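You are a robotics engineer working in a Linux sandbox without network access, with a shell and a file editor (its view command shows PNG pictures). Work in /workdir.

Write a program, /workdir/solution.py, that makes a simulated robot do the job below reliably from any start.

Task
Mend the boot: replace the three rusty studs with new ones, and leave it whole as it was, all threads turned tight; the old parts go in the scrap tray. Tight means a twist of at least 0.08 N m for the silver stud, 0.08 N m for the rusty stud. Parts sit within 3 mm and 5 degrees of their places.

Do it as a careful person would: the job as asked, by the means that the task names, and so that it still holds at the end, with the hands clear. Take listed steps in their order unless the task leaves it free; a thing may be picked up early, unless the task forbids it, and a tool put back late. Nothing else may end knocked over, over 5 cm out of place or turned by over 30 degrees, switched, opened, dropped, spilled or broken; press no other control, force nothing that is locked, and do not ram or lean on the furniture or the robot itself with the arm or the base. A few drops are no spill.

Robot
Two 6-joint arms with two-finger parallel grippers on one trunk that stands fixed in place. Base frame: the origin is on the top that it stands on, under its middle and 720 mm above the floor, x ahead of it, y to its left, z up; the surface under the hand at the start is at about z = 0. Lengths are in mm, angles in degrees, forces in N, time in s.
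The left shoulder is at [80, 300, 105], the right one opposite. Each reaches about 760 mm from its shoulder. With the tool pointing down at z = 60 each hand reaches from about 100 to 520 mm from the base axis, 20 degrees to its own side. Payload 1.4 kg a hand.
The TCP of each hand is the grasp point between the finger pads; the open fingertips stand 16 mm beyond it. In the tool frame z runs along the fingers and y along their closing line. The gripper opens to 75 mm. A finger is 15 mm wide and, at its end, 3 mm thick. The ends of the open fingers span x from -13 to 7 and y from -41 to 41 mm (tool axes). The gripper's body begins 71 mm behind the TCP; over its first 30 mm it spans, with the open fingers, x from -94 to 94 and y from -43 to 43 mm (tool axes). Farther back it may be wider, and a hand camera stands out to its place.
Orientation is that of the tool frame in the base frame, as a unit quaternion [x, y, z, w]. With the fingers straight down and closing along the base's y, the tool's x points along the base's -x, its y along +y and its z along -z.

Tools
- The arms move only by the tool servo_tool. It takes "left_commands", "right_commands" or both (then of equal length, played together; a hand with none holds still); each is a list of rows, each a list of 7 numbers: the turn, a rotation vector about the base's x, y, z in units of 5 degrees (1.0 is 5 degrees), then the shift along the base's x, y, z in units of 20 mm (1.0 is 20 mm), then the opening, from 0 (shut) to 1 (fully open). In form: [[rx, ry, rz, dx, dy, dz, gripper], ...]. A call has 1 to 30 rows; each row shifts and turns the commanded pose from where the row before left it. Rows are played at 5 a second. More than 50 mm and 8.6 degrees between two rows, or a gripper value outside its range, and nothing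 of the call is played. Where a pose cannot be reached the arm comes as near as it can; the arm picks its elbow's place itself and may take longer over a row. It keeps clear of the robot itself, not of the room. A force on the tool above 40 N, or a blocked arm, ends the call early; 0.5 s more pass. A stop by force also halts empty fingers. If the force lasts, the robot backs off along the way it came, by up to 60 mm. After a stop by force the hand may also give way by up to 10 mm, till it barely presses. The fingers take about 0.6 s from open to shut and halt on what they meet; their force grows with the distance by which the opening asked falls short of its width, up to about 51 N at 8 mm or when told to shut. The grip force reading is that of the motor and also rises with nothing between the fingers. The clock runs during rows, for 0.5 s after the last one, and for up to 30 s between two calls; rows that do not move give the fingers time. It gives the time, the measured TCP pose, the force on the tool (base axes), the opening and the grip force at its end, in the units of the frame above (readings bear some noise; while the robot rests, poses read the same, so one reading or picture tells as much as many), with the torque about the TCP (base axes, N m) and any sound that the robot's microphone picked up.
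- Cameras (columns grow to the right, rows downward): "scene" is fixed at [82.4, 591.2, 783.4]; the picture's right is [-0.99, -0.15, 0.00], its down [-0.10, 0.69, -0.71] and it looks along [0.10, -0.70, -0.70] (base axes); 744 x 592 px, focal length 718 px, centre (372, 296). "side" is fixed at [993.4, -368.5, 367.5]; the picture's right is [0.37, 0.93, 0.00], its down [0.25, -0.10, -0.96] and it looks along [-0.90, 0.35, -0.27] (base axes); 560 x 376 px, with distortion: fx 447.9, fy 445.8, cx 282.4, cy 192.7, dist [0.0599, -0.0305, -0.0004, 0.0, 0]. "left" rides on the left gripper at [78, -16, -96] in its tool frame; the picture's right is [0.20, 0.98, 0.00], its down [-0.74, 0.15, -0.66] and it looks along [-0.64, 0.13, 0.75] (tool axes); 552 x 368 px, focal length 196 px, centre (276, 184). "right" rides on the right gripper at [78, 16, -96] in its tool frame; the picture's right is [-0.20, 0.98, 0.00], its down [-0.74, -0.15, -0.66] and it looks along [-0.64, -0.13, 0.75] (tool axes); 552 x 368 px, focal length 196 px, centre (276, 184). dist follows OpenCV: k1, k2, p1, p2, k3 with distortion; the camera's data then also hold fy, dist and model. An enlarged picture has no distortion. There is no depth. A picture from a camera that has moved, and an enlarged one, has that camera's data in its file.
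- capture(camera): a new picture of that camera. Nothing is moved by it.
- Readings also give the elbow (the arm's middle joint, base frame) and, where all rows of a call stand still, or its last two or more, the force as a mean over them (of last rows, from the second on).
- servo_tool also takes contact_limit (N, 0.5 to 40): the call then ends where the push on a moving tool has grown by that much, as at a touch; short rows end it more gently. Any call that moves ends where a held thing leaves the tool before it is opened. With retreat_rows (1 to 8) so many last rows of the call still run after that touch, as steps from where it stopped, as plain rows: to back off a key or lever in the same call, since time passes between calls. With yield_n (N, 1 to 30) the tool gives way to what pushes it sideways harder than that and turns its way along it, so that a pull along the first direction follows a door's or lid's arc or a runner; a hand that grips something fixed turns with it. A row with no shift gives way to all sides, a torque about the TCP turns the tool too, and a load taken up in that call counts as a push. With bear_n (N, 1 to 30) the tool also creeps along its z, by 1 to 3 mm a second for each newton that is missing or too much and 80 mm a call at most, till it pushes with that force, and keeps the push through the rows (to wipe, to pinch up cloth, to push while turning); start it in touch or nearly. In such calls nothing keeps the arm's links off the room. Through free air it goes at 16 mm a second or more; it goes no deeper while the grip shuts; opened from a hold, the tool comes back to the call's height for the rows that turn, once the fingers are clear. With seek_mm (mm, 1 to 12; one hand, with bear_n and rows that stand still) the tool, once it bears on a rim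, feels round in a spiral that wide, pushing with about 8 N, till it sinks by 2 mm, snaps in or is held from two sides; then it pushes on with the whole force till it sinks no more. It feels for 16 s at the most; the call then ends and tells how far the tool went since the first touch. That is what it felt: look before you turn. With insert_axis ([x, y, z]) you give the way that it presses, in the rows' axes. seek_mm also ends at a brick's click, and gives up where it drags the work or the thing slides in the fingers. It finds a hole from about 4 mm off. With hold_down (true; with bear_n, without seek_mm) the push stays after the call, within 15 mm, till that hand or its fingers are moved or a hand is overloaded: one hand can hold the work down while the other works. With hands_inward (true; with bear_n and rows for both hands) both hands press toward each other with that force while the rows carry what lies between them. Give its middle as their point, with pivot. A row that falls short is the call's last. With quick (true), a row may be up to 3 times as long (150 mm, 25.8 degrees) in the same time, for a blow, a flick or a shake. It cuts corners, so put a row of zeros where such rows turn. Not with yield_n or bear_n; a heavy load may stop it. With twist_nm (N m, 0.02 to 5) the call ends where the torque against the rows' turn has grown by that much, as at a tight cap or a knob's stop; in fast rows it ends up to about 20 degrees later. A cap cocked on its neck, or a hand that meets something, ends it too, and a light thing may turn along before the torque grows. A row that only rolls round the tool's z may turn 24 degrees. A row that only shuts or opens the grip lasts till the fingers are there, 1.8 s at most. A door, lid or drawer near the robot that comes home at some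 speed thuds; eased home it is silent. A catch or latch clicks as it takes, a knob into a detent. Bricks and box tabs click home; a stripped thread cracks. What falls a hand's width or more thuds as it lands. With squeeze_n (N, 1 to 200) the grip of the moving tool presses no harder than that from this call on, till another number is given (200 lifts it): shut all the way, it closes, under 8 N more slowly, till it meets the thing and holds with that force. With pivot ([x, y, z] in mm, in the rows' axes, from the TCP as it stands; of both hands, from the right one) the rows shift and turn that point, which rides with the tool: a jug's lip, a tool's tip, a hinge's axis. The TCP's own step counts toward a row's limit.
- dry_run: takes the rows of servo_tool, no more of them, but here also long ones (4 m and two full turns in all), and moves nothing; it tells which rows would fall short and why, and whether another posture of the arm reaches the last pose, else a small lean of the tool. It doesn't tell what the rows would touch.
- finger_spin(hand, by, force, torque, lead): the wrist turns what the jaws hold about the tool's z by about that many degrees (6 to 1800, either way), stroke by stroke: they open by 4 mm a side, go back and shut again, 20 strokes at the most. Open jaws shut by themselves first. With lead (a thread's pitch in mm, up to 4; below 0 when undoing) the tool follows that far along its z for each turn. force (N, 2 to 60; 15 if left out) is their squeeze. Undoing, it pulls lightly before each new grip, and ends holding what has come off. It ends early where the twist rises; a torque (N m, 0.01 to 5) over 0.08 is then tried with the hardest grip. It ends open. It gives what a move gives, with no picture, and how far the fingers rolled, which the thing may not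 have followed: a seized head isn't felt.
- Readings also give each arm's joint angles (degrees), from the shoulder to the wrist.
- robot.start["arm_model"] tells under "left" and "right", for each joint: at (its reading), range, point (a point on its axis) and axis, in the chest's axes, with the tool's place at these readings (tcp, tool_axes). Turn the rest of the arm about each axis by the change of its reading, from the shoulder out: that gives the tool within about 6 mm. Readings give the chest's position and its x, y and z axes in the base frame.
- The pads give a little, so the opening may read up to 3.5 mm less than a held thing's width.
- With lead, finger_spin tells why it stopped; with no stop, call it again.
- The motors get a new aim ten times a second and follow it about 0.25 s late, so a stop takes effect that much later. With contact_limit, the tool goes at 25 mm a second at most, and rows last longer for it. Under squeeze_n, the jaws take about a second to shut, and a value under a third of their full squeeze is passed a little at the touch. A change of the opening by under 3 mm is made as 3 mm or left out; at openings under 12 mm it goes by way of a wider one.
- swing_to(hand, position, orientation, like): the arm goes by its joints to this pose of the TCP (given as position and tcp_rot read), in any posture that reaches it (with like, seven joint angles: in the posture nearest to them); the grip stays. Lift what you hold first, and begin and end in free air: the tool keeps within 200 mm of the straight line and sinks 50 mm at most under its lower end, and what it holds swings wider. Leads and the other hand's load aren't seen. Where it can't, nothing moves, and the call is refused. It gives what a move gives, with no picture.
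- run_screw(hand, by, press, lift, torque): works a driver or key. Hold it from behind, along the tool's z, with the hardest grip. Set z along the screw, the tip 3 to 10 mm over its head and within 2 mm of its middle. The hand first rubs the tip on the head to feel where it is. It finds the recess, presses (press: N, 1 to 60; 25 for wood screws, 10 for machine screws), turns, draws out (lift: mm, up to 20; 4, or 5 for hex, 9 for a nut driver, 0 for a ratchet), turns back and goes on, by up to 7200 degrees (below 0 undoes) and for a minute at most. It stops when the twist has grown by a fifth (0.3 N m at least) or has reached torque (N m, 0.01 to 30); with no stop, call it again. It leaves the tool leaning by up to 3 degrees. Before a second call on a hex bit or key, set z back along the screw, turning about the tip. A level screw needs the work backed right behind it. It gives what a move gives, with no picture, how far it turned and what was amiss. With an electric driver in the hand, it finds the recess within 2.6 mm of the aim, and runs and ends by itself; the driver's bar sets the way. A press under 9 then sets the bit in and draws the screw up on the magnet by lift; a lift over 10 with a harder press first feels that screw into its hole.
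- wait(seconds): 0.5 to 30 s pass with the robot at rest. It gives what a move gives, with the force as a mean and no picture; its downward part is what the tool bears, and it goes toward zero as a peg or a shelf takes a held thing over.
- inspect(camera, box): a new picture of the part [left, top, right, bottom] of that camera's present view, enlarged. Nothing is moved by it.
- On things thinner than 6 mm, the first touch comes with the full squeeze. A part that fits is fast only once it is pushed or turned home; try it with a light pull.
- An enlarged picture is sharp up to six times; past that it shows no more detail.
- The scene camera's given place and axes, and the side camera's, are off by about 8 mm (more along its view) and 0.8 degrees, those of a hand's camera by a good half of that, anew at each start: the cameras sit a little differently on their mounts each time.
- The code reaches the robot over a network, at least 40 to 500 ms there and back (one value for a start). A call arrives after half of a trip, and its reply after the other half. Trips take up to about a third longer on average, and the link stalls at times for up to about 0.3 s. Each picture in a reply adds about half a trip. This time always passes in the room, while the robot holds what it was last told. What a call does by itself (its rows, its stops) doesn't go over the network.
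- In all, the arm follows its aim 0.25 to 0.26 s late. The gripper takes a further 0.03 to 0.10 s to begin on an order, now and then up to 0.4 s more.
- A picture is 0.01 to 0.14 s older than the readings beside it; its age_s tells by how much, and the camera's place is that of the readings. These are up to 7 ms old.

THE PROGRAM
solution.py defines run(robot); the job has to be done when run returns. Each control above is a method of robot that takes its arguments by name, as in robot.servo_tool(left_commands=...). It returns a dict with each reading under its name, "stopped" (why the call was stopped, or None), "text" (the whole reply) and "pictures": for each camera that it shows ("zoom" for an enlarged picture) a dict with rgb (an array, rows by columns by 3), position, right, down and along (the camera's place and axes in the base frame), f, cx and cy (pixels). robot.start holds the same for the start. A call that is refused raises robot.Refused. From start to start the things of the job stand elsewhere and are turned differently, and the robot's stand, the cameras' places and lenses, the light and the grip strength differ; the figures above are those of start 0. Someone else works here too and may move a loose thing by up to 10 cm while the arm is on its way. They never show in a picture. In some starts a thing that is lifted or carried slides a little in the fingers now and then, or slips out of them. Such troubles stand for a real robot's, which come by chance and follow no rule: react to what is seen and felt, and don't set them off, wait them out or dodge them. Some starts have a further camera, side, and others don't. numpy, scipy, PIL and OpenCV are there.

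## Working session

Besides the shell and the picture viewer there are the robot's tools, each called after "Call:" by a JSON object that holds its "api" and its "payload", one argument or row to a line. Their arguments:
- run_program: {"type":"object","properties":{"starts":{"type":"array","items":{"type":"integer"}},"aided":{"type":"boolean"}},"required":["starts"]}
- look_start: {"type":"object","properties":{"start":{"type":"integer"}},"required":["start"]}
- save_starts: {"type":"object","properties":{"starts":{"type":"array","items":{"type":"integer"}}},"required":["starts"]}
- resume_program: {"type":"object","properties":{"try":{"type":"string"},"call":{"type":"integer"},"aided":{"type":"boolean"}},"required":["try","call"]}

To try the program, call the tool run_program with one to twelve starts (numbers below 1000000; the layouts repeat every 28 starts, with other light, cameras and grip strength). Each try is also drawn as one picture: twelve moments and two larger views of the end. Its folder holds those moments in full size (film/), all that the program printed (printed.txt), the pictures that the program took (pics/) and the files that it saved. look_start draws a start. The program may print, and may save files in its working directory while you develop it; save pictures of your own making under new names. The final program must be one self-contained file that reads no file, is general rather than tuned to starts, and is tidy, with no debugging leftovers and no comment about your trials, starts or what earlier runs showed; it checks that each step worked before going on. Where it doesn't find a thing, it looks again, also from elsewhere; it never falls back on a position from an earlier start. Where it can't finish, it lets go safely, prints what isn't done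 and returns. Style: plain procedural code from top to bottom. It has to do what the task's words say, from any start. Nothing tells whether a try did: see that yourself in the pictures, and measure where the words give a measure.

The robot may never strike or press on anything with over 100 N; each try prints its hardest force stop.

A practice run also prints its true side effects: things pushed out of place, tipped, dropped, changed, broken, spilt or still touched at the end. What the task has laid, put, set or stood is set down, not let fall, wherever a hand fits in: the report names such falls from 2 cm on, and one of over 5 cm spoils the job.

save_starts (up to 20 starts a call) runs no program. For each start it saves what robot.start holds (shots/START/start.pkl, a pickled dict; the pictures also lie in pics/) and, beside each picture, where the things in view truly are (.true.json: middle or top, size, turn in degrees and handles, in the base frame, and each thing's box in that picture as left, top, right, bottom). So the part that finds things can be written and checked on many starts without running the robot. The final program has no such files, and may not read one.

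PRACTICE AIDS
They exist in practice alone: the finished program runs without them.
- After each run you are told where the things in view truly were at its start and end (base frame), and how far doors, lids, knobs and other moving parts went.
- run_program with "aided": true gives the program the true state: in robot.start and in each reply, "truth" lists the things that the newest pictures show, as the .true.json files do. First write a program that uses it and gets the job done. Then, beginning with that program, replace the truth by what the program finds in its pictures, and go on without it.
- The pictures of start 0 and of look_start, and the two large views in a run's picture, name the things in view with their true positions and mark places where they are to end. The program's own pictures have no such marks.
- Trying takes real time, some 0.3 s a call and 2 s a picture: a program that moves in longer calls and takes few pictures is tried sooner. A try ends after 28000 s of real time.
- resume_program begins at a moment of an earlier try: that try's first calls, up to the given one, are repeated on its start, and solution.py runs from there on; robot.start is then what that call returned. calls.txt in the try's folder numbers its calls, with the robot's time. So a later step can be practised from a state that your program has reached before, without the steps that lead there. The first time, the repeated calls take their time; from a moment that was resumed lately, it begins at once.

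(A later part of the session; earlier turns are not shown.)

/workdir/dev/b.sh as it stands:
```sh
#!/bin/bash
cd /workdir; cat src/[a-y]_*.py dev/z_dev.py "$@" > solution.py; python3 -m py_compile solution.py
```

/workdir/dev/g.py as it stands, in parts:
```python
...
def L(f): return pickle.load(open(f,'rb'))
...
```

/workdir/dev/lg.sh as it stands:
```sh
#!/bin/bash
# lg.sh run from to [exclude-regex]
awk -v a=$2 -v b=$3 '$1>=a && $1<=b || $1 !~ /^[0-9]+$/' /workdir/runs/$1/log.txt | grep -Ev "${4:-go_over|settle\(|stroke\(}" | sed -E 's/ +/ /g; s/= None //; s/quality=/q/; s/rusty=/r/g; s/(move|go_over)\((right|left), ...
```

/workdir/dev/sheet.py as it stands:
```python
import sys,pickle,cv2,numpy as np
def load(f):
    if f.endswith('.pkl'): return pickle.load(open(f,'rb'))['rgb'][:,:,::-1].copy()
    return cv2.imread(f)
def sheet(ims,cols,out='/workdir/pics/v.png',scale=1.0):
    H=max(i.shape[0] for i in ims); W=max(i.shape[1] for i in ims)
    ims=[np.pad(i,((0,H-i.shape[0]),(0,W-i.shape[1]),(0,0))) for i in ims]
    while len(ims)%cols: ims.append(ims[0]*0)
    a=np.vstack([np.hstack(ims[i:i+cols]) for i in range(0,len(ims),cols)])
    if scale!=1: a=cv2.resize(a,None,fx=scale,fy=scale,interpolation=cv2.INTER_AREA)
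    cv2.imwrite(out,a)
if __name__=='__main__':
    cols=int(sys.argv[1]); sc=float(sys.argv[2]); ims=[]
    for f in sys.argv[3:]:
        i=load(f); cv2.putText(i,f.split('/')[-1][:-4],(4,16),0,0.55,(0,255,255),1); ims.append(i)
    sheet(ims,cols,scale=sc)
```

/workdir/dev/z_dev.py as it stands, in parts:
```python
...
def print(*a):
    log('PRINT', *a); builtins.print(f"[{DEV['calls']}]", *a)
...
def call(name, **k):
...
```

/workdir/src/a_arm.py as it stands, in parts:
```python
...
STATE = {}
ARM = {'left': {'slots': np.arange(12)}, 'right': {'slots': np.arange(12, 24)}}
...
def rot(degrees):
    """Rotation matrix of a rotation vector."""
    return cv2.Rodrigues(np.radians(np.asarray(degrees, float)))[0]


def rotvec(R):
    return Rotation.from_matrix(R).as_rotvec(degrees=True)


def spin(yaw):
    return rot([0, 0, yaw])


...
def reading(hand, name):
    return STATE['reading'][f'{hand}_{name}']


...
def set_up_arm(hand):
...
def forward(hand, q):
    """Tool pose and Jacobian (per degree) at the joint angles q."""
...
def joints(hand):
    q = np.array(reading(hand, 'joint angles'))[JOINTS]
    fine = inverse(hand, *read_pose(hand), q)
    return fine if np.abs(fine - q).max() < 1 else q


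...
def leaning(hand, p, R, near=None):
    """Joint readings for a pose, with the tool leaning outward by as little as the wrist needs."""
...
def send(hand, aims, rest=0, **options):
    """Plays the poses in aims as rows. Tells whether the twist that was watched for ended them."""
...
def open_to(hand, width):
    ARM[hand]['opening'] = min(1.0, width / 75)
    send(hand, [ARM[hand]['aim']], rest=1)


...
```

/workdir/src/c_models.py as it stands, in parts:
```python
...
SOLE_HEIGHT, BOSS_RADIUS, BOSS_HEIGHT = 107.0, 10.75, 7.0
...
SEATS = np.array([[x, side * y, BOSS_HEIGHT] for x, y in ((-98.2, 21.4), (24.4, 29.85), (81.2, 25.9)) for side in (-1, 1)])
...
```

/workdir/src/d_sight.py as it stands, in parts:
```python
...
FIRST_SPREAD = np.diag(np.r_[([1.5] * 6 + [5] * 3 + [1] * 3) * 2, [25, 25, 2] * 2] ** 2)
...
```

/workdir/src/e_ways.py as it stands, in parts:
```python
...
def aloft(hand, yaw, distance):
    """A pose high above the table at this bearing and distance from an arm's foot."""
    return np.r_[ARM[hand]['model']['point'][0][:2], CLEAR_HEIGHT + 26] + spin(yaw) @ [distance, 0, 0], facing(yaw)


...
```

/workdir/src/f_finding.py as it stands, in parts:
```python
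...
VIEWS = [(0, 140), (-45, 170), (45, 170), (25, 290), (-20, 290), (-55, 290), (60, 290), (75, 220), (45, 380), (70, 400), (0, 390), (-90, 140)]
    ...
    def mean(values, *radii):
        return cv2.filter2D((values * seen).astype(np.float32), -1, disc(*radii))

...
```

```bash
cd /workdir/dev && cat > t41.py <<'EOF'
from g import *
from scipy.optimize import least_squares
def grav(q):
    # gravity torque-like features: horizontal lever of the tool about J2, J4, J5
    p,R,J=forward('right',q); return np.degrees(J[2])/300
for run in sys.argv[1:]:
    D=L(f'sight_{run}.pkl'); ARM['right'].update(D['arm']); rows=D['rows']
    # keep while things unmoved
    first={}
    keep=[]
    for r in rows:
        if r['true'] is None: continue
        f=first.setdefault(r['name'],r['true'])
        r['moved']=np.linalg.norm(np.array(f['centre'])-r['true']['centre']); 
        if r['moved']<2.5: keep.append(r)
    rows=keep
    for mode in ('off','off+grav','off+grav+cam'):
        def res(x,full=False):
            o=[]
            for r in rows:
                q=r['q']+x[:6]+(x[15:21]*grav(r['q']) if 'grav' in mode else 0)
                p,R,_=forward('right',q); p=p+x[6:9]
                pp,RR=r['p'],r['R']
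                if 'cam' in mode: pp,RR=rot(x[21:24])@pp+x[24:27],rot(x[21:24])@RR
                t=x[9:12] if r['name']=='boot' else x[12:15]; f=first[r['name']]
                P=np.r_[np.array(f['centre'][:2])+t[:2],SOLE_HEIGHT if r['name']=='boot' else 8]; Q=spin(f['yaw']+t[2])
                e=np.r_[p+R@pp-P,rotvec(R@RR@Q.T)]
                o.append(e if full else e/np.array([1.5,1.5,1.5,.6,.6,.6])*(1 if r['name']=='boot' or r['nv']/r['na']>.6 else .1))
            return np.array(o) if full else np.r_[np.ravel(o),x[:6]/3,x[6:9]/5,x[9:15]/1,x[15:21]/2,x[21:24]/1,x[24:]/2]
        s=least_squares(res,np.zeros(27),loss='soft_l1'); E=res(s.x,True)
        isb=np.array([r['name']=='boot' for r in rows]); fr=np.array([r['nv']/r['na'] for r in rows])
        print(run,mode,'boot',np.sqrt((E[isb]**2).mean(0)),'board>.6',np.sqrt((E[~isb&(fr>.6)]**2).mean(0)))
    print(' off',s.x[:6],'shift',s.x[6:9],'grav',s.x[15:21],'cam',s.x[21:])
    for r,e in zip(rows,E):
        if r['name']=='board': print('  ',r['n'],'fr%.2f q%.2f'%(r['nv']/r['na'],r['quality']),np.round(r['eye']),'res',np.round(e,1),'innov',np.round(r['d'],1))
EOF
python3 t41.py 021_start1 021_start3 | cut -c1-190
```

```text
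021_start1 off boot [0.98 2.19 3.4  0.83 0.79 0.25] board>.6 [3.78 2.07 4.44 0.58 0.88 0.42]
021_start1 off+grav boot [0.89 1.96 3.15 0.4  0.98 0.25] board>.6 [3.72 2.   3.81 0.62 0.77 0.42]
021_start1 off+grav+cam boot [0.75 1.64 2.92 0.35 0.89 0.27] board>.6 [3.25 1.77 4.   0.54 0.8  0.44]
 off [ 0.32 -0.73  1.31 -6.03 -0.51  1.76] shift [-21.16  -1.46   3.74] grav [-0.   -2.3   1.   -0.71  0.75  0.17] cam [ 0.52  0.54 -0.11  0.84  2.09 -1.88]
   12 fr0.89 q0.65 [ 166. -314.  265.] res [ 1.1 -0.6 -5.3  0.   1.3 -0.4] innov [ 3.6  1.5 -8.2  1.   0.5 -0.7]
   15 fr0.81 q0.69 [  95. -284.  250.] res [ 0.8  0.1 -0.7 -0.3 -0.2  0.2] innov [-1.9  0.8  2.6 -0.7 -0.9  0.7]
   246 fr0.39 q0.76 [ 285. -311.  265.] res [ 1.  -0.8 -9.  -0.4  2.3 -0.6] innov [ 0.4  1.  -9.4  0.4  0.9 -0.8]
   258 fr0.83 q0.73 [  96. -284.  255.] res [-1.   0.5 -0.9  0.2  0.1  0.2] innov [-4.5  4.2  7.4  0.2 -0.6  0.8]
   260 fr0.82 q0.76 [ 121. -333.  262.] res [-0.3 -1.6 -5.2 -0.2  0.5 -0.7] innov [ 1.2  0.   1.3  0.4 -0.6 -0.7]
   262 fr0.64 q0.70 [ 100. -243.  264.] res [ 4.3  0.8  0.5  0.6 -1.   0.3] innov [ 5.4 -0.8  4.9 -0.1 -0.8  0.9]
   280 fr0.38 q0.80 [ 281. -308.  263.] res [-3.6 -1.9 -7.2  1.1  0.2  0.3] innov [-1.6  0.1 -7.6  1.4 -1.5  0.2]
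   372 fr0.40 q0.80 [ 282. -309.  263.] res [-3.4 -0.5 -7.4  1.   0.1  0.2] innov [ 0.5  4.2 -7.4  1.4 -1.3  0.4]
   385 fr0.41 q0.77 [ 286. -312.  267.] res [-3.8  0.5 -7.1  0.8  0.3  0.6] innov [-0.6  0.9 -0.4 -0.3 -0.2  0.5]
   387 fr0.84 q0.72 [  94. -283.  253.] res [-1.4  0.4 -0.5  0.3  0.1  0.2] innov [ 0.2 -1.1 -2.2 -0.4  1.1 -0.1]
   389 fr0.81 q0.75 [ 120. -332.  262.] res [-0.4 -1.  -4.9 -0.2  0.4 -0.4] innov [ 2.  -1.4 -4.1 -0.9  0.2 -0.9]
   391 fr0.64 q0.63 [ 100. -242.  264.] res [ 15.5  -3.3 -10.2   0.   -3.3  -0.7] innov [16.4 -3.5 -6.2 -0.3 -3.2 -0.3]
   393 fr0.57 q0.62 [ 228. -193.  272.] res [ 3.2 -0.3 -5.6 -0.4  1.3 -0.5] innov [-5.5  4.2  3.3 -1.3  2.4 -0.3]
   395 fr0.54 q0.82 [ 250. -353.  267.] res [-3.  -0.5 -8.5  0.1  0.5 -0.2] innov [-6.2 -0.5 -2.  -0.  -1.   0.2]
   413 fr0.41 q0.81 [ 279. -314.  263.] res [-3.1 -0.4 -7.1  1.   0.3  0.5] innov [-0.9 -0.8 -7.8  0.8 -1.2  1.6]
   415 fr0.85 q0.72 [  99. -283.  250.] res [-0.8  0.4 -0.5  0.3 -0.1  0. ] innov [ 0.2 -2.4 -1.2 -0.3  0.6 -0.1]
   417 fr0.81 q0.75 [ 123. -334.  261.] res [ 0.2 -0.4 -5.  -0.   0.4 -0.6] innov [ 3.  -2.1 -2.9 -0.6 -0.1 -0.8]
   419 fr0.65 q0.74 [ 100. -241.  264.] res [ 3.1  1.3  2.5  0.5 -0.7  0.4] innov [ 0.7  1.2  6.1  0.  -0.3  1. ]
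   421 fr0.52 q0.84 [ 223. -198.  268.] res [-1.8  0.6 -2.   0.5  0.5 -0.1] innov [-2.9  1.9 -1.   0.9 -0.1 -0.4]
   423 fr0.54 q0.81 [ 250. -351.  265.] res [-2.5 -0.6 -8.4  0.2  0.3 -0.3] innov [ 0.3 -1.5 -6.4 -0.4 -0.8 -0.1]
   442 fr0.40 q0.82 [ 280. -318.  265.] res [-3.2 -0.1 -7.7  0.8  0.2  0.5] innov [ 1.6 -0.6 -8.1  0.5 -1.4  0.7]
   444 fr0.84 q0.73 [  99. -283.  250.] res [-0.9  0.3  0.2  0.4 -0.   0.2] innov [ 0.9 -0.4 -0.7 -0.1  0.7  0. ]
   446 fr0.82 q0.76 [ 124. -332.  260.] res [-0.3 -1.  -5.4 -0.   0.5 -0.7] innov [ 1.2 -2.6 -4.4 -0.8  0.3 -1.1]
   448 fr0.66 q0.75 [ 102. -244.  264.] res [ 3.3  0.8  2.2  0.5 -0.6  0.5] innov [ 2.8  1.3  6.   0.1 -0.4  1.2]
   450 fr0.51 q0.85 [ 223. -197.  269.] res [-1.7  1.5 -2.1  0.7  0.4 -0.1] innov [-2.7  3.7 -0.9  1.1 -0.4 -0.5]
   452 fr0.55 q0.82 [ 249. -350.  266.] res [-2.8 -0.5 -8.3  0.4  0.5 -0.2] innov [-0.4 -2.2 -6.4 -0.3 -0.5 -0.1]
   471 fr0.85 q0.72 [  92. -287.  245.] res [-0.1  4.8 -0.3  0.4 -0.   0.8] innov [ 3.7  4.5 -5.9  0.4 -0.2  1.1]
   474 fr0.73 q0.80 [ 217. -228.  271.] res [-1.2  0.9 -4.   0.2  0.8 -0. ] innov [-2.8 -3.   1.2 -0.8 -0.1 -1.1]
   478 fr0.77 q0.64 [ 255. -143.  139.] res [  0.   -7.5 -12.4  -2.1   1.1   0. ] innov [-1.8 -9.4 -6.9 -2.6 -0.6  0.1]
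   489 fr0.78 q0.70 [ 100. -291.  261.] res [-0.9  0.5 -1.2  0.3  0.  -0.1] innov [ 0.1  8.5  5.8  1.9  0.5 -0.1]
   492 fr0.35 q0.77 [  88. -424.  136.] res [ 0.5  0.4 -4.7 -0.6  1.3 -0.6] innov [ 1.8  2.5 -3.2 -0.1  2.5 -0.3]
   502 fr0.35 q0.69 [ 103. -418.  161.] res [ 0.9  1.4 -6.5  0.5  2.   0.6] innov [-0.5  0.1 -2.   0.6  1.4  1. ]
   514 fr0.79 q0.69 [  94. -291.  249.] res [-0.4  1.  -1.5  0.3  0.1 -0. ] innov [ 1.3 -1.8  2.3  0.2 -0.9  0.1]
   517 fr0.73 q0.74 [ 213. -341.  178.] res [-3.7  0.1 -3.1  0.2  0.2  0. ] innov [-6.4  0.5  1.5  0.2 -0.5  0.1]
   528 fr0.61 q0.68 [ 286. -326.  206.] res [ 0.  -0.1 -2.5  0.8 -0.   0.6] innov [-0.5  1.2 -3.2 -0.4  0.9  0.5]
   650 fr0.85 q0.74 [  93. -285.  245.] res [-1.6  0.8 -0.2  0.4  0.   0.2] innov [ 5.2 -5.8 -5.1 -0.9 -0.8  0. ]
   653 fr0.82 q0.60 [ 134. -310.  259.] res [ 1.  -0.7 -4.3 -0.1  1.  -0.5] innov [ 3.2 -2.3 -4.4 -1.   0.3 -0.9]
   657 fr0.77 q0.63 [ 112. -392.  114.] res [-0.6  0.1 -2.9 -0.3  0.9 -0.6] innov [-3.7  3.1 -0.3 -0.2  0.  -0.1]
   668 fr0.79 q0.71 [  95. -290.  251.] res [-1.2  0.3 -0.6  0.4  0.2  0.2] innov [ 1.3 -1.1  1.8  0.4 -0.4  0.7]
   671 fr0.59 q0.76 [ 193. -393.  134.] res [-2.1  0.5 -2.1  0.3 -0.2 -0.2] innov [-1.5  1.9 -0.7  0.6 -0.2 -0.1]
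   682 fr0.44 q0.67 [ 284. -334.  203.] res [-0.6  1.8 -3.8  1.9  0.4  0.8] innov [-0.8  0.1 -0.2  0.5 -0.2  0.6]
   830 fr0.84 q0.60 [  95. -282.  252.] res [ 2.  -1.1 -1.   0.1  0.3 -0.4] innov [ 2.9 -0.6 -4.6  0.  -0.3 -0.3]
   833 fr0.56 q0.70 [ 191. -386.  269.] res [  2.1  -2.8 -16.1   1.5  -1.3   0.8] innov [  0.8  -3.8 -14.6   0.4  -2.9   0.9]
   849 fr0.81 q0.67 [ 102. -292.  259.] res [ 1.8  1.7 -4.6 -0.9  0.1  0.5] innov [-1.2  2.8  1.  -0.1  0.4  0.5]
   852 fr0.60 q0.77 [ 305. -339.  196.] res [ 0.1 -0.2 -3.3  1.   0.9  0.1] innov [-4.6 -0.1  1.6  0.6  1.5 -0.8]
   862 fr0.71 q0.72 [ 247. -346.  206.] res [-2.6 -0.4  0.8  0.4 -0.6  0.6] innov [ 0.3 -0.7  3.1  0.6 -0.8  0.4]
   1018 fr0.85 q0.76 [  96. -281.  250.] res [-1.3 -0.2  0.2  0.5 -0.  -0. ] innov [ 0.1 -2.3 -3.9  0.3 -0.6  0.2]
   1020 fr0.80 q0.76 [ 120. -333.  260.] res [-0.  -0.6 -5.  -0.   0.4 -0.6] innov [ 1.5 -0.7 -4.6 -0.7 -0.4 -0.6]
   1022 fr0.63 q0.73 [ 101. -241.  266.] res [ 5.1  0.8  1.7  0.4 -0.8  0.7] innov [ 6.   2.   4.3  0.3 -0.5  1.2]
   1024 fr0.39 q0.83 [ 225. -198.  267.] res [-1.4  0.6 -2.2  0.6  0.4  0.1] innov [-3.6  3.7 -2.8  1.2 -0.3 -0.5]
   1030 fr0.43 q0.80 [ 276. -309.  258.] res [-3.6 -0.9 -7.3  0.8  0.3 -0.1] innov [-0.9 -2.1 -5.1  0.1 -0.9 -0.1]
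   1032 fr0.84 q0.75 [ 100. -284.  259.] res [-1.8  0.7 -0.1  0.6 -0.   0.2] innov [-0.5  0.9  0.3  0.1  0.7  0.5]
   1034 fr0.81 q0.76 [ 123. -333.  262.] res [-0.2 -1.  -5.1  0.   0.5 -0.7] innov [ 2.4 -2.3 -3.6 -0.7  0.3 -0.9]
   1036 fr0.62 q0.76 [ 102. -242.  265.] res [ 4.   0.4  2.   0.3 -0.7  0.5] innov [ 4.1  2.   4.7  0.2 -0.4  1.1]
   1038 fr0.39 q0.84 [ 224. -199.  268.] res [-1.6  0.1 -2.2  0.4  0.5  0. ] innov [-2.8  3.  -2.3  0.9 -0.3 -0.4]
   1040 fr0.51 q0.81 [ 249. -349.  263.] res [-2.7 -0.7 -8.8  0.3  0.2 -0.2] innov [ 0.5 -2.1 -7.4 -0.6 -1.  -0.2]
021_start3 off boot [1.25 1.16 4.8  1.03 1.22 0.34] board>.6 [3.81 5.21 7.71 0.76 1.34 0.53]
021_start3 off+grav boot [1.12 0.83 4.06 0.53 1.57 0.34] board>.6 [3.87 3.82 7.28 0.91 1.12 0.54]
021_start3 off+grav+cam boot [1.1  0.86 3.87 0.44 1.36 0.34] board>.6 [3.82 3.47 6.71 0.76 1.11 0.53]
 off [ 0.34 -0.91  1.1  -1.9   1.02  0.65] shift [-4.72  0.91  5.5 ] grav [ 0.   -1.6  -0.21 -0.89  1.48  0.03] cam [-1.05 -0.96 -0.06  0.47  0.74 -2.19]
   14 fr0.82 q0.62 [ 235. -244.  267.] res [-0.8  1.2 -2.7 -0.2  0.6  0.2] innov [-13.   -4.3  -6.2   0.3   0.2  -1.9]
   17 fr0.82 q0.61 [ 117. -285.  260.] res [-2.3 -1.3  1.3 -0.6 -0.5 -0.2] innov [-3.  -1.1  7.6  0.3 -0.6 -0.4]
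   337 fr0.84 q0.63 [ 117. -294.  259.] res [-3.5 -2.1 -0.3 -0.7 -0.1 -0.4] innov [ 1.9 -1.2 -1.   0.5 -0.3 -0.7]
   349 fr0.86 q0.62 [ 112. -286.  257.] res [-0.2 -0.3  0.  -0.5 -0.  -0.1] innov [ 3.   0.6 -0.8 -0.1 -0.   0.3]
   352 fr0.81 q0.66 [ 127. -280.  262.] res [ 0.8  2.2 -8.5  2.3  4.   2. ] innov [ 1.   2.  -9.1  2.6  3.9  2. ]
   356 fr0.53 q0.70 [ 187. -267.  168.] res [  6.8  15.2 -17.   -0.2   0.1   0.3] innov [  4.4  14.9 -16.6  -0.1  -0.2  -0.2]
   365 fr0.84 q0.69 [ 119. -285.  264.] res [  7.9   6.1 -14.8  -0.    0.5   0.1] innov [ 8.8 -2.2 -5.   0.6 -0.   0. ]
   369 fr0.89 q0.73 [ 156. -170.  274.] res [-3.3  1.7 -1.4  0.9  0.3  0.2] innov [ -7.1 -15.6  18.7  -0.7  -1.4   0.2]
   385 fr0.78 q0.66 [ 113. -293.  259.] res [ 0.3  0.1 -9.1  1.6  3.5  1.7] innov [ 4.9  8.  -9.7  3.3  3.5  1.5]
   388 fr0.69 q0.62 [ 262. -133.  171.] res [-2.2  0.7 -2.1 -1.1 -0.7  0.3] innov [ 0.3  0.4 -1.5 -0.9 -1.6  0.1]
   398 fr0.46 q0.64 [ 334. -187.  196.] res [-8.3 -0.6 -5.  -3.2  1.2 -0.7] innov [ 1.5  0.6 -0.7 -1.4 -0.8 -0.6]
   407 fr0.87 q0.64 [ 118. -284.  263.] res [ 0.1 -1.1  0.6 -0.6 -0.2 -0. ] innov [-4.5  1.2  2.7  0.   0.5  0.2]
   420 fr0.88 q0.63 [ 115. -288.  260.] res [-0.3  0.7  0.2 -0.4 -0.1  0. ] innov [-0.6  1.9 -0.1 -0.   0.1  0. ]
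   427 fr0.61 q0.83 [ 250. -324.  268.] res [-4.1 -1.6 -5.  -0.3  1.  -0.1] innov [-1.8 -1.7 -3.6  0.6  0.5 -0.2]
   431 fr0.44 q0.81 [ 331. -435.  152.] res [-10.3  -2.2  -4.2  -1.2   2.3   0. ] innov [ 0.5 -0.4 -0.3 -0.1 -0.8  0. ]
   442 fr0.84 q0.66 [ 117. -295.  263.] res [ 11.4  11.2 -19.6  -0.4   0.2   0. ] innov [ 12.1  13.9 -17.3   0.7   0.6   0. ]
   445 fr0.51 q0.74 [ 192. -193.  154.] res [  7.9   6.4 -13.2  -0.8  -0.6   0.1] innov [-0.6 -5.7 -0.8 -0.  -0.6 -0.1]
   455 fr0.81 q0.67 [ 206. -231.  197.] res [ 10.2  11.3 -18.6   1.2   1.7   0.3] innov [ 0.2  5.2 -8.3 -1.2  0.7 -0.1]
   458 fr0.63 q0.68 [ 185. -188.  152.] res [  9.    5.2 -12.8  -0.6  -0.4  -0.1] innov [ 0.1 -5.8  7.8  0.1 -1.5 -0.6]
   461 fr0.79 q0.73 [ 207. -231.  194.] res [-1.9 -1.   5.5 -0.2  0.3 -0.3] innov [-12.8  -4.8  16.7  -2.   -0.6  -0.2]
   475 fr0.85 q0.63 [ 129. -280.  253.] res [ 0.3 -2.6  0.3 -0.7 -0.1 -0.2] innov [-0.7  2.8  2.3  1.8  0.5  0.2]
   485 fr0.88 q0.63 [ 134. -278.  263.] res [ 0.3  0.1  0.8 -0.4 -0.2  0. ] innov [-0.4  2.1 -0.1  0.5  0.1  0.4]
   492 fr0.88 q0.63 [ 122. -283.  254.] res [ 0.1 -1.2  0.2 -0.4 -0.1 -0.3] innov [ 0.1 -0.4  0.1  0.4  0.1 -0.2]
   502 fr0.76 q0.61 [ 141. -261.  268.] res [-0.1  1.4 -0.  -0.   0.   0.1] innov [ 0.2 -0.3 -1.  -0.3  0.1  0.4]
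   508 fr0.88 q0.64 [ 119. -277.  251.] res [-0.4 -0.3 -0.2 -0.5 -0.  -0.1] innov [ 0.   1.2  0.8  0.2 -0.  -0.1]
   519 fr0.88 q0.62 [ 132. -284.  268.] res [-0.  -0.9 -0.3 -0.4  0.  -0.2] innov [ 0.4 -0.7 -0.2  0.1  0.  -0.2]
   529 fr0.71 q0.65 [ 123. -270.  262.] res [ 1.   0.1 -2.9  0.9  1.8  0.9] innov [ 0.  -0.1 -3.8  1.1  2.   1.1]
   535 fr0.89 q0.63 [ 126. -294.  270.] res [-0.6 -2.1 -1.1 -0.6  0.1 -0.3] innov [-0.4  0.2 -0.1  0.1 -0.1 -0.2]
   547 fr0.88 q0.64 [ 110. -282.  262.] res [-0.4 -0.1 -0.1 -0.5  0.1 -0.1] innov [-0.6  1.7  0.5 -0.   0.   0.2]
   559 fr0.84 q0.66 [ 105. -281.  256.] res [ 0.5 -0.6  1.3 -0.3 -0.4 -0.2] innov [ 0.4 -0.5  1.4  0.1 -0.3 -0.2]
   569 fr0.81 q0.61 [ 125. -278.  260.] res [ 0.5  0.7  0.3 -0.1  0.   0. ] innov [ 0.3  0.4 -0.8  0.   0.2  0.2]
   575 fr0.89 q0.61 [ 132. -281.  261.] res [-0.  -0.3  0.  -0.3 -0.1 -0.2] innov [-0.  -0.4 -0.4  0.  -0.  -0.1]
   586 fr0.86 q0.63 [ 113. -279.  257.] res [ 0.5 -2.6  0.4 -0.7 -0.3 -0.4] innov [ 0.1 -2.1  0.2 -0.4 -0.2 -0.2]
   596 fr0.77 q0.61 [ 144. -252.  264.] res [ 0.7  0.3  0.3 -0.2 -0.1 -0.1] innov [ 0.6 -0.5 -0.7 -0.4  0.1  0.2]
```

```bash
cd /workdir && cat dev/e17.py; cut -c1-420 runs/022_start2/log.txt | head -40; grep -rh "now the measured" runs/*/log.txt runs/*/printed.txt 2>/dev/null | cut -c1-400 | head -3
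```

```text
import re
def odd(r): return ' | '.join(l[:170] for l in r['text'].split('\n') if not re.match(r'(time|left_|right_|chest)', l) and 'joints allow' not in l)
def main(robot):
    STATE.update(robot=robot, reading=robot.start, seats=['unknown'] * len(SEATS), spread=FIRST_SPREAD.copy(), held=None, cups=[], tried=[])
    for hand in ARM: set_up_arm(hand)
    h = 'right'
    def go(q, n=4, **o):
        p, R, _ = forward(h, np.array(q, float)); p0, R0 = ARM[h]['aim']; t = rotvec(R @ R0.T)
        n = max(n, int(np.linalg.norm(p - p0) / 20) + 1, int(np.linalg.norm(t) / 6) + 1)
        send(h, [(p0 + (p - p0) * i / n, rot(t * i / n) @ R0) for i in range(1, n + 1)], rest=2, **o)
        builtins.print(q, '->', np.round(joints(h) - q, 2).tolist(), odd(STATE['reading']))
    go([0, 15, 72, 76, 90, 0])
    for j5 in (80, 85, 86, 87, 87.5, 88, 88.5, 89, 90, 85, 80): go([0, 0, 88, j5, 90, 0])
    for j5 in (86, 86.5, 87, 87.5, 87.8):
        go([22, 20, 65, j5, 90, 0], 12)
        qs = np.linspace([22, 20, 65, j5, 90, 0], [1, -21, 108, j5, 90, 0], 9)[1:]
        send(h, [forward(h, q)[:2] for q in qs], quick=True)
        builtins.print('quick', j5, np.round(joints(h) - qs[-1], 2).tolist(), odd(STATE['reading']))
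        go([0, 0, 88, 80, 90, 0], 8)
  27     67  END real 62 cpu 0
rolled [124.3 -53.7 135.6] yaw 120 F [-0.6, 0.0, -0.8] Tz 0.01 w 0.0 0.1 stopped in row 15 (right hand): the held thing left the tool; the commanded pose is now the measured one
10 rolled 173 [129.  -72.7 131. ] yaw -35 z [-0.02  0.01] F [-1.1, -1.4, -0.4] Tz -0.07 w 16.3 22.9 stopped in row 26 (right hand): the torque grew by the amount asked; the commanded pose is now the measured one
stopped in row 26 (right hand): the torque grew by the amount asked; the commanded pose is now the measured one
```

```bash
cd /workdir && cut -c1-330 runs/022_start2/printed.txt; python3 -c "
import pickle
d=pickle.load(open('shots/0/start.pkl','rb')); print(d['arm_model']['right']['range']); print(d['text'][:1500])"
```

```text
[0, 15, 72, 76, 90, 0] -> [0.09, 1.0, 0.35, 0.83, -0.44, 0.04] 
[0, 0, 88, 80, 90, 0] -> [-0.05, 0.72, -0.02, -0.87, -0.35, -0.01] 
[0, 0, 88, 85, 90, 0] -> [-0.06, 0.43, 0.21, -0.86, -0.23, -0.04] 
[0, 0, 88, 86, 90, 0] -> [-0.14, 0.13, 0.26, -1.04, -0.24, -0.13] 
[0, 0, 88, 87, 90, 0] -> [-0.14, 0.17, 0.23, -0.78, -0.24, -0.13] 
[0, 0, 88, 87.5, 90, 0] -> [-0.15, 0.26, 0.08, -1.0, -0.35, -0.13] 
[0, 0, 88, 88, 90, 0] -> [-0.07, 0.24, 0.11, -1.5, -0.24, -0.17] 
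[0, 0, 88, 88.5, 90, 0] -> [-0.2, 0.15, 0.29, -2.1, -0.24, -0.07] 
[0, 0, 88, 89, 90, 0] -> [-0.22, -0.01, 0.87, -2.56, -0.24, -0.1] 
[0, 0, 88, 90, 90, 0] -> [-0.12, -0.16, 1.27, -3.46, -0.23, -0.11] right hand out of reach, approached as far as the arm can: row 3 (row 3: joint 4 at its end (1 is at the shoulder); short by 3.0 mm and 1.0 degrees)
[0, 0, 88, 85, 90, 0] -> [0.05, -0.26, 1.44, -1.51, -0.1, 0.06] 
[0, 0, 88, 80, 90, 0] -> [-0.14, -0.34, 1.69, -1.74, -0.01, -0.02] 
[22, 20, 65, 86, 90, 0] -> [-0.58, -1.82, 3.47, -3.5, 0.07, -0.01] 
quick 86 [-0.08, -0.5, 1.28, -1.35, 0.15, -0.46] 
[0, 0, 88, 80, 90, 0] -> [0.26, -1.4, 3.01, -2.12, 0.02, -0.08] 
[22, 20, 65, 86.5, 90, 0] -> [-0.3, -1.91, 3.55, -3.39, 0.14, 0.4] 
quick 86.5 [0.75, -0.12, 1.23, -1.59, 0.24, 0.25] 
[0, 0, 88, 80, 90, 0] -> [0.23, -1.74, 3.72, -2.61, 0.13, -0.13] 
[22, 20, 65, 87, 90, 0] -> [-0.33, -1.99, 3.77, -3.81, 0.08, 0.27] 
quick 87 [0.35, -0.15, 0.75, -1.14, 0.17, -0.49] 
[0, 0, 88, 80, 90, 0] -> [0.18, -1.45, 3.27, -2.1, 0.11, -0.29] 
[22, 20, 65, 87.5, 90, 0] -> [-0.21, -1.8, 3.4, -3.69, 0.02, 0.51] 
quick 87.5 [0.61, -1.05, 1.86, -1.15, 0.09, 0.12] 
[0, 0, 88, 80, 90, 0] -> [0.64, -1.64, 3.17, -1.81, 0.08, 0.06] 
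[22, 20, 65, 87.8, 90, 0] -> [-0.36, -1.82, 3.24, -3.47, -0.09, 0.03] 
quick 87.8 [-0.08, -0.22, 1.17, -1.13, -0.09, -0.56] 
[0, 0, 88, 80, 90, 0] -> [0.27, -1.47, 3.2, -2.12, 0.01, -0.19] 
[[-148.0, 173.0], [-88.0, 118.0], [0.0, 0.0], [2.0, 175.0], [-88.0, 88.0], [2.0, 178.0], [-118.0, 118.0]]
time: 0.0
left_position: [398.1, 295.3, 115.1]
left_tcp_rot: [-0.002, 1.0, -0.003, -0.004]
left_force: [0.2, 0.2, 1.0]
left_wrist_torque: [-0.03, -0.01, -0.03]
left_grip_width: 75.0
left_finger_force: 0.0
left_joint angles: [0.5, 25.1, 0.0, 76.2, 79.2, 89.6, 0.7]
left_elbow: [191.9, 299.2, 343.9]
right_position: [398.8, -295.1, 120.4]
right_tcp_rot: [0.003, 1.0, 0.005, -0.01]
right_force: [0.0, -0.2, -0.1]
right_wrist_torque: [0.03, 0.0, 0.03]
right_grip_width: 75.0
right_finger_force: 0.1
right_joint angles: [0.4, 26.0, 0.0, 73.8, 81.3, 89.4, 0.7]
right_elbow: [196.1, -299.0, 342.0]
chest position: [0.1, -0.1, 105.0]
chest axes: [[1.0, 0.0, 0.0], [0.0, 1.0, 0.0], [0.0, 0.0, 1.0]]
```

```bash
cd /workdir && W=170 dev/lg.sh 021_start2 280 292 'xxx' | head -20; grep -rh "robot's body" runs/*/printed.txt runs/*/log.txt | cut -c1-330 | head; tail -3 runs/021_start2/calls.txt | cut -c1-300; grep -n "^ *28[4-8]" runs/021_start2/calls.txt | cut -c1-300
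```

```text
 280 553 move([398.4,-139.6,18.9], <y61 z[0,0,-1]>) -> r [396.1,-141.3,27.1] <y61 z[-0.01,-0,-1]> F[0.2, 0, 7.2] Tz0.03 w16.0 g33.8 
 281 554 move([396.1,-141.3,26.1], <y61 z[0,0,-1]>) -> r [396,-141.5,29.1] <y61 z[0.01,0,-1]> F[3.8, 2.2, 3.9] Tz0.0 w16.0 g33.7 
 283 557 move([395.4,-142.2,53.9], <y61 z[0,0,-1]>) -> r [396.7,-141.7,48.7] <y61 z[0,-0,-1]> F[1.6, 1.3, -0.9] Tz0.03 w27.2 g0.1 
 283 557 < set_down = ([397,-139.9,16.9], <y-209 z[-0.02,0,1]>) 
 283 557 > gather_scrap(3)
 283 557 > view_tray()
 284 560 go_over([367,-184.1,181], <y21 z[0,0,-1]>) -> r [372.8,-179.4,181.9] <y21 z[0.09,0.03,-1]> F[2.7, 1.3, 0.2] Tz0.0 w27.2 g0.1 
 285 560 spot_tray(pic) = True [381.3,-179.2,15.9] 
 285 560 spot_tray(pic) = True [381.3,-179.2,15.9] 
 285 560 < view_tray = ([382.3,-158.2,6.9], [406.3,-125.2,6.9], [406.3,-125.2,6.9]) 
 285 560 > put_in(0)
 285 560 > find_loose(False, 3)
 286 563 PRINT put_in: the right hand fell short of its place
 286 563 > put_in(0)
 286 563 > find_loose(False, 3)
 287 565 go_over([200,-300,181], <y0 z[0,0,-1]>) -> r [194.6,-288.6,169.8] <y0 z[0.01,-0,-1]> F[-0.1, 0.8, -0.5] Tz0.05 w27.2 g0.0 
 288 565 refind board q0.66 d [2,1.1,0.1] [0,-0.8,-0.9]
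 288 565 spot_tray(pic) = True [388.3,-177.5,16.4] 
 288 565 cups ([530.4,111,109.2], [295.3,-470.5,99.6])
 289 565 lying_stud = {p=[236.4,-647,8.7] R=<y-212 z[-0.78,0.51,0.35]> q0.29 high=-0.82 rFalse} TRUE none cpu2
370 693.6 s servo_tool
371 695.8 s servo_tool
372 697.6 s servo_tool
284:284 559.7 s servo_tool
285:285 560.1 s capture
286:286 563.2 s servo_tool
287:287 564.9 s servo_tool
288:288 565.2 s capture
```

```bash
cd /workdir && cat > dev/e18.py <<'EOF'
import re
def odd(r): return ' | '.join(l[:200] for l in r['text'].split('\n') if not re.match(r'(time|left_|right_|chest)', l) and 'joints allow' not in l)
def main(robot):
    STATE.update(robot=robot, reading=robot.start, seats=['unknown'] * len(SEATS), spread=FIRST_SPREAD.copy(), held=None, cups=[], tried=[])
    for hand in ARM: set_up_arm(hand)
    h = 'right'
    def go(q, n=4, **o):
        p, R, _ = forward(h, np.array(q, float)); p0, R0 = ARM[h]['aim']; t = rotvec(R @ R0.T)
        n = max(n, int(np.linalg.norm(p - p0) / 20) + 1, int(np.linalg.norm(t) / 6) + 1)
        send(h, [(p0 + (p - p0) * i / n, rot(t * i / n) @ R0) for i in range(1, n + 1)], rest=2, **o)
        builtins.print(q, '->', np.round(joints(h) - q, 2).tolist(), odd(STATE['reading']))
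    def sync():
        q, t = joints(h), STATE['reading']['time']
        call('swing_to', hand=h, position=reading(h, 'position'), orientation=reading(h, 'tcp_rot'), like=reading(h, 'joint angles'))
        ARM[h]['aim'] = forward(h, q)[:2]
        builtins.print('sync', round(STATE['reading']['time'] - t, 1), np.round(joints(h) - q, 2).tolist(), reading(h, 'grip_width'), odd(STATE['reading']))
    open_to(h, 31)
    go([0, 0, 88, 80, 90, 0]); go([0, 0, 88, 99, 90, 0], 10); sync(); go([0, 0, 88, 80, 90, 0]); go([10, 10, 80, 70, 90, 0]); go([0, 0, 88, 80, 90, 0])
    sync(); sync()
    go([0, 0, 88, 80, 90, 0])
    for v in VIEWS + [(-10, 140), (-10, 200), (0, 110), (40, 120), (-60, 120)]:
        p, R, _ = forward(h, leaning(h, *aloft(h, *v))); p0, R0 = ARM[h]['aim']
        r = call('dry_run', right_commands=[np.r_[rotvec(R @ R0.T) / 5, (p - p0) / 20, 0.4].tolist()])
        builtins.print(v, r['text'][:200].replace('\n', ' '), [k for k in r if k not in ('text',)][:5] if v == VIEWS[0] else '')
EOF
dev/b.sh dev/e18.py
```

```text
(no output)
```

Call:
{"api": "run_program", "payload": {
  "starts": [2],
  "aided": true
}}

```text
start 2: the program ran to its end; ended at 22 s after 27 calls; force stops 0; side effects: none; picture: runs/023_start2/film.png
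truly, at the start (base frame, mm): football boot middle [199.0, 50.0, 57.0], turned -98.0 degrees; silver stud middle [302.0, -332.0, 17.0], turned -89.0 degrees; silver stud middle [234.0, 144.0, 120.0], turned -98.0 degrees; silver stud middle [165.0, 30.0, 120.0], turned -98.0 degrees; silver stud middle [244.0, -159.0, 10.0], turned -19.0 degrees; silver stud middle [215.0, -288.0, 9.0], turned -132.0 degrees; silver stud middle [212.0, -35.0, 120.0], turned -98.0 degrees; rusty stud middle [192.0, 150.0, 120.0], turned -98.0 degrees; rusty stud middle [225.0, 21.0, 120.0], turned -98.0 degrees; rusty stud middle [161.0, -27.0, 120.0], turned -98.0 degrees; scrap tray top [387.0, -178.0, 12.0], turned 40.0 degrees; black right sandal middle [416.0, 360.0, 40.0], turned 136.0 degrees; pale blue toothbrush middle [415.0, 191.0, 7.0], turned 95.0 degrees; stud board middle [334.0, -263.0, 9.0], turned -87.0 degrees; scrap tray middle [387.0, -178.0, 19.0], turned 40.0 degrees; cream brush cup middle [310.0, -470.0, 48.0], turned -90.0 degrees
truly, at the end (base frame, mm): football boot middle [199.0, 50.0, 57.0], turned -98.0 degrees; silver stud middle [302.0, -332.0, 17.0], turned -89.0 degrees; silver stud middle [234.0, 144.0, 120.0], turned -98.0 degrees; silver stud middle [165.0, 30.0, 120.0], turned -98.0 degrees; silver stud middle [244.0, -159.0, 10.0], turned -19.0 degrees; silver stud middle [215.0, -288.0, 9.0], turned -132.0 degrees; silver stud middle [212.0, -35.0, 120.0], turned -98.0 degrees; rusty stud middle [192.0, 150.0, 120.0], turned -98.0 degrees; rusty stud middle [225.0, 21.0, 120.0], turned -98.0 degrees; rusty stud middle [161.0, -27.0, 120.0], turned -98.0 degrees; scrap tray top [387.0, -178.0, 12.0], turned 40.0 degrees; black right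 sandal middle [416.0, 360.0, 40.0], turned 136.0 degrees; pale blue toothbrush middle [415.0, 191.0, 7.0], turned 95.0 degrees; stud board middle [334.0, -263.0, 9.0], turned -87.0 degrees; yellow hand brush middle [520.0, 162.0, 12.0], turned -73.0 degrees; scrap tray middle [387.0, -178.0, 19.0], turned 40.0 degrees
[0, 0, 88, 80, 90, 0] -> [-0.24, 0.65, -0.36, -0.1, -0.4, -0.31] 
[0, 0, 88, 99, 90, 0] -> [-0.3, 0.65, -0.49, -12.54, -0.37, -0.4] right hand out of reach, approached as far as the arm can: row 5 (row 5: joint 4 at its end (1 is at the shoulder); short by 8.0 mm and 2.0 degrees)
sync 1.1 [0.18, 0.04, 0.08, -0.35, 0.0, -0.05] 30.6 
[0, 0, 88, 80, 90, 0] -> [-0.08, 0.33, -0.19, 0.61, -0.16, -0.41] 
[10, 10, 80, 70, 90, 0] -> [-0.53, -0.34, 0.18, 0.86, -0.14, -0.05] 
[0, 0, 88, 80, 90, 0] -> [0.24, 0.92, -1.03, -0.4, -0.09, -0.09] 
sync 1.0 [0.12, 0.02, 0.07, -0.09, 0.03, 0.12] 30.6 
sync 0.9 [0.04, 0.11, -0.11, 0.12, 0.01, 0.04] 30.6 
[0, 0, 88, 80, 90, 0] -> [0.24, 0.54, -0.19, -0.39, -0.08, 0.02] 
(0, 140) every row is in reach ['stopped', 'every row is in reach', 'truth', 'pictures']
(-45, 170) every row is in reach 
(45, 170) every row is in reach 
(25, 290) every row is in reach 
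(-20, 290) every row is in reach 
(-55, 290) every row is in reach 
(60, 290) every row is in reach 
(75, 220) every row is in reach 
(45, 380) every row is in reach 
(70, 400) every row is in reach 
(0, 390) every row is in reach 
(-90, 140) every row is in reach 
(-10, 140) every row is in reach 
(-10, 200) every row is in reach 
(0, 110) every row is in reach 
(40, 120) every row is in reach 
(-60, 120) every row is in reach
```

```bash
cd /workdir && for s in 1 23 8 12; do echo "== $s"; grep -E "PRINT|STOP|SOUND" runs/021_start$s/log.txt | grep -v "torque grew" | sed -E 's/ +/ /g' | cut -c1-110 | awk '{k=$0; sub(/^ ?[0-9]+ [0-9]+/,"",k); if(k==p){c++} else {if(c)print "   x"c+1; print; c=0}; p=k}' | head -24; done
```

```text
== 1
 106 236 PRINT take_out: the scrap tray is out of reach
   x5
 121 257 PRINT gather_scrap: the scrap tray is out of reach
   x6
 291 552 SOUND ['heard: thud, thud']
 373 712 PRINT take_out: the scrap tray is out of reach
 411 792 PRINT gather_scrap: no loose rusty stud is to be seen
   x3
1028 1945 PRINT gather_scrap: a stud is not where it was seen
1057 2012 PRINT gather_scrap: no loose rusty stud is to be seen
1058 2017 PRINT Not done: a rusty stud is not in the tray
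== 23
 195 392 PRINT take_out: the scrap tray is out of reach
   x5
 210 408 PRINT gather_scrap: the scrap tray is out of reach
   x3
 219 422 SOUND ['heard: thud']
 319 608 PRINT gather_scrap: the scrap tray is out of reach
   x3
 338 633 PRINT put_in: a stud is not where it was seen
 449 772 PRINT put_in: the stud did not find its hole
 875 1529 PRINT gather_scrap: the scrap tray is out of reach
   x2
 891 1552 PRINT clear_hands: a stud is not where it was seen
 892 1555 PRINT Not done: a rusty stud is not in the tray
== 8
 400 738 PRINT take_out: the scrap tray is out of reach
   x5
 415 755 PRINT gather_scrap: the scrap tray is out of reach
   x3
 758 1371 SOUND ['heard: thud']
 758 1371 PRINT put_in: the right hand fell short of its place
   x2
 760 1375 STOP stopped in row 4 (right hand): the held thing left the tool; the commanded pose is now the meas
 760 1375 SOUND ['heard: thud, thud, thud']
 760 1375 PRINT put_in: stopped in row 4 (right hand): the held thing left the tool; the commanded pose is now
 812 1460 STOP stopped in row 3 (right hand): the held thing left the tool; the commanded pose is now the meas
 812 1460 PRINT put_in: stopped in row 3 (right hand): the held thing left the tool; the commanded pose is now
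 848 1519 PRINT put_in: the floor was not felt under a stud
   x4
 906 1635 PRINT gather_scrap: the scrap tray is not where it was seen
   x2
 936 1716 PRINT clear_hands: the floor was not felt under a stud
   x2
 964 1767 PRINT Not done: seat 5 has no tight new stud; a rusty stud is not in the tray
== 12
 283 445 PRINT take_out: the scrap tray is out of reach
   x5
 298 458 PRINT gather_scrap: the scrap tray is out of reach
   x3
 307 470 SOUND ['heard: thud']
 370 587 PRINT take_out: the scrap tray is out of reach
   x5
 385 599 PRINT gather_scrap: the scrap tray is out of reach
   x3
 403 622 PRINT put_in: a stud is not where it was seen
 421 650 PRINT put_in: the fingers met something beside a stud
 545 849 PRINT put_in: the fingers missed the stud
 618 942 SOUND ['heard: thud, thud, thud, thud']
 620 947 SOUND ['heard: thud']
 626 963 STOP stopped in row 15 (right hand): the held thing left the tool; the commanded pose is now the meas
 626 963 PRINT put_in: stopped in row 15 (right hand): the held thing left the tool; the commanded pose is now
 642 982 PRINT put_in: a stud is not where it was seen
   x6
 830 1276 PRINT put_in: a place is out of reach
   x3
 877 1331 PRINT put_in: a stud is not where it was seen
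   x2
 905 1376 PRINT put_in: a place is out of reach
 920 1397 PRINT put_in: a stud is not where it was seen
```

```bash
cd /workdir && W=190 dev/lg.sh 021_start23 400 452 'stroke\(|roll\(|refind|settle' | sed -E 's/ Tz[^ ]+//; s/ g[0-9.]+ $//' | tail -42
```

```text
 401 724 move([110.1,93.7,131.8], <y80 z[0.1,0.7,-0.71]>) -> r [110.6,94.6,135] <y80 z[0.1,0.7,-0.7]> F[-0.2, -0.4, 3.7] w18.4
 402 725 move([110.8,97.6,131.8], <y80 z[0.1,0.7,-0.71]>) -> r [111.6,97,135.1] <y80 z[0.11,0.7,-0.7]> F[0.4, -1.9, -0.9] w18.4
 403 727 move([109.3,88.7,131.8], <y80 z[0.1,0.7,-0.71]>) -> r [109.8,93.5,135.4] <y80 z[0.11,0.71,-0.7]> F[0.2, 2.3, 1.3] w18.4
 404 728 move([110.9,98.6,131.8], <y80 z[0.1,0.7,-0.71]>) -> r [111.8,100.1,134.8] <y80 z[0.1,0.7,-0.7]> F[-0.1, -3.3, -2] w18.4
 405 729 move([110.8,96.8,133.6], <y80 z[0.1,0.7,-0.71]>) -> r [110.6,99.9,135.5] <y80 z[0.11,0.7,-0.7]> F[1, 2.1, -0.1] w18.4
 407 729 measure_held() = True ([1.3,0,12.5], <y0 z[-0.72,0.02,-0.7]>) world ([111.9,107.6,125.6], <y78 z[0,0.01,1]>)TRUE silver [119, 113, 126] yaw170.0 tilt3 z[114, 139] 
 408 732 move([110,93.8,140.3], <y80 z[0.1,0.7,-0.71]>) -> r [109.7,95,142.5] <y80 z[0.1,0.7,-0.71]> F[0.5, 2.7, 1.2] w18.4
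 410 732 measure_held() = True ([1.7,0.1,12.1], <y0 z[-0.74,0.02,-0.68]>) world ([110.7,102.1,132.8], <y78 z[0,0.04,1]>)TRUE silver [118, 108, 134] yaw170.0 tilt2 z[121, 146] 
 411 734 move([109.9,94.1,139], <y80 z[0.11,0.73,-0.68]>) -> r [110.7,94.6,138.3] <y80 z[0.11,0.73,-0.68]> F[0.9, 2.9, 1.2] w18.4
 414 737 move([110.6,94.6,131.5], <y80 z[0.11,0.73,-0.68]>) -> r [110,95,134] <y80 z[0.11,0.73,-0.68]> F[-0.1, 0.3, 1.4] w18.4
 415 738 move([111.3,98.6,131.5], <y80 z[0.11,0.73,-0.68]>) -> r [111.4,97.6,134.2] <y80 z[0.11,0.73,-0.67]> F[-1, -2.4, 0.2] w18.4
 416 740 move([109.8,89.7,131.5], <y80 z[0.11,0.73,-0.68]>) -> r [109.2,91.6,134.8] <y80 z[0.11,0.74,-0.67]> F[0.7, 2.2, 0.6] w18.4
 417 742 move([111.5,99.5,131.5], <y80 z[0.11,0.73,-0.68]>) -> r [111.5,99,133.9] <y80 z[0.11,0.73,-0.68]> F[-0.5, -2.3, -1.3] w18.4
 418 742 move([110.3,95.3,132.9], <y80 z[0.11,0.73,-0.68]>) -> r [109.8,96.9,134.3] <y80 z[0.11,0.73,-0.67]> F[1, 2.8, 1.1] w18.4
 420 742 measure_held() = True ([0.7,0.1,12.5], <y0 z[-0.75,0.01,-0.67]>) world ([111.3,105.6,125.7], <y79 z[0.01,0.01,1]>)TRUE silver [118, 111, 126] yaw170.0 tilt1 z[114, 139] 
 421 745 move([110.3,94.6,140], <y80 z[0.11,0.73,-0.68]>) -> r [109.9,95.2,139] <y80 z[0.11,0.73,-0.68]> F[-0.2, -1.5, -3] w18.4
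 423 745 measure_held() = True ([0.4,0,12.9], <y0 z[-0.74,0.01,-0.67]>) world ([111.3,104.5,130.3], <y79 z[0.01,0,1]>)TRUE silver [118, 110, 131] yaw170.0 tilt1 z[119, 144] 
 424 747 move([109.8,93,138.5], <y80 z[0.12,0.73,-0.67]>) -> r [109.8,94.1,140.5] <y80 z[0.11,0.73,-0.67]> F[1.3, 2.9, 1.3] w18.4
 427 750 move([108.5,93.8,131], <y80 z[0.12,0.73,-0.67]>) -> r [109.2,92.4,132.5] <y80 z[0.12,0.73,-0.68]> F[-0.2, -0.2, 2.4] w18.4
 428 751 move([109.2,97.8,131], <y80 z[0.12,0.73,-0.67]>) -> r [109.5,95.3,133] <y80 z[0.12,0.73,-0.67]> F[-0.1, -2.5, -0.2] w18.4
 429 752 move([107.7,88.9,131], <y80 z[0.12,0.73,-0.67]>) -> r [108.6,89.1,132.8] <y80 z[0.12,0.73,-0.67]> F[1.1, 3.3, 0.8] w18.4
 430 754 move([109.4,98.7,131], <y80 z[0.12,0.73,-0.67]>) -> r [109.9,89.8,132.5] <y80 z[0.12,0.72,-0.69]> F[-0.5, -9.2, 2.9] w18.4
 431 755 move([109.3,89.5,131.2], <y80 z[0.12,0.73,-0.67]>) -> r [110.8,89.2,132.6] <y80 z[0.12,0.73,-0.68]> F[0, 4.5, 0.3] w18.4
 433 755 measure_held() = True ([0.2,-0,12.9], <y0 z[-0.73,0.01,-0.69]>) world ([111,98.4,126], <y79 z[0,-0.01,1]>)TRUE silver [117, 104, 126] yaw170.0 tilt0 z[114, 138] 
 434 757 move([110.8,93.5,139.5], <y80 z[0.12,0.73,-0.67]>) -> r [110.2,88.9,134.9] <y80 z[0.11,0.72,-0.69]> F[-1.2, -3.4, -0.9] w18.4
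 436 757 measure_held() = True ([0.2,-0,12.8], <y-0 z[-0.73,0.01,-0.69]>) world ([111.4,98.3,125.8], <y80 z[0,-0,1]>)TRUE silver [117, 104, 126] yaw171.0 tilt0 z[114, 138] 
 437 759 move([111.1,93.4,138.5], <y80 z[0.11,0.72,-0.69]>) -> r [110.3,89.5,135.1] <y81 z[0.11,0.7,-0.71]> F[-2, -5.1, -2.7] w18.4
 442 764 move([112.7,93.1,130.9], <y80 z[0.11,0.72,-0.69]>) -> r [111.1,89.7,134.7] <y81 z[0.1,0.71,-0.7]> F[-2.9, -3.6, 5.3] w18.4
 443 766 move([113.3,97,130.9], <y80 z[0.11,0.72,-0.69]>) -> r [111.1,90,134.3] <y81 z[0.1,0.71,-0.7]> F[-2, -8.7, 5.1] w18.4
 444 767 move([111.8,88.2,130.9], <y80 z[0.11,0.72,-0.69]>) -> r [110.6,89.7,134.9] <y81 z[0.11,0.72,-0.68]> F[-0.4, -0.6, 2.9] w18.4
 445 769 move([113.5,98,130.9], <y80 z[0.11,0.72,-0.69]>) -> r [111.5,90.3,134.4] <y81 z[0.1,0.71,-0.69]> F[-3.3, -10.9, 2.6] w18.4
 446 770 move([111,90,133.2], <y80 z[0.11,0.72,-0.69]>) -> r [109.8,89.7,135.1] <y81 z[0.1,0.72,-0.69]> F[-0.5, 2.2, 0.9] w18.4
 448 770 measure_held() = True ([0,-0.1,13], <y-0 z[-0.71,0.02,-0.7]>) world ([111.4,99,125.7], <y80 z[-0,-0.02,1]>)TRUE silver [117, 104, 126] yaw171.0 tilt0 z[114, 138] 
 449 772 move([110.9,93.3,139.5], <y80 z[0.11,0.72,-0.69]>) -> r [109.1,90.4,134.5] <y81 z[0.1,0.71,-0.7]> F[-0.7, -5, -4.1] w18.4
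 449 772 PRINT put_in: the stud did not find its hole
 449 772 > put_in(0)
 449 772 plan_standing(0) = <y80 z[0.11,0.7,-0.7]> 
 449 772 > stand_in_hole(0)
 450 774 go_over([109.7,82.5,181], <y83 z[0,0,-1]>) -> r [113.3,98,187.6] <y82 z[0.03,0.24,-0.97]> F[-0.9, -4.1, -2.3] w18.4
 452 774 measure_held() = True ([-0.1,0.1,13.4], <y-0 z[-0.72,-0.01,-0.7]>) world ([117.7,106.9,175.3], <y81 z[0.07,0.5,0.86]>)TRUE silver [120, 108, 177] yaw172.0 tilt30 z[162, 192] 
 452 774 plan_standing(0) = <y88 z[0.03,0.72,-0.7]> 
```

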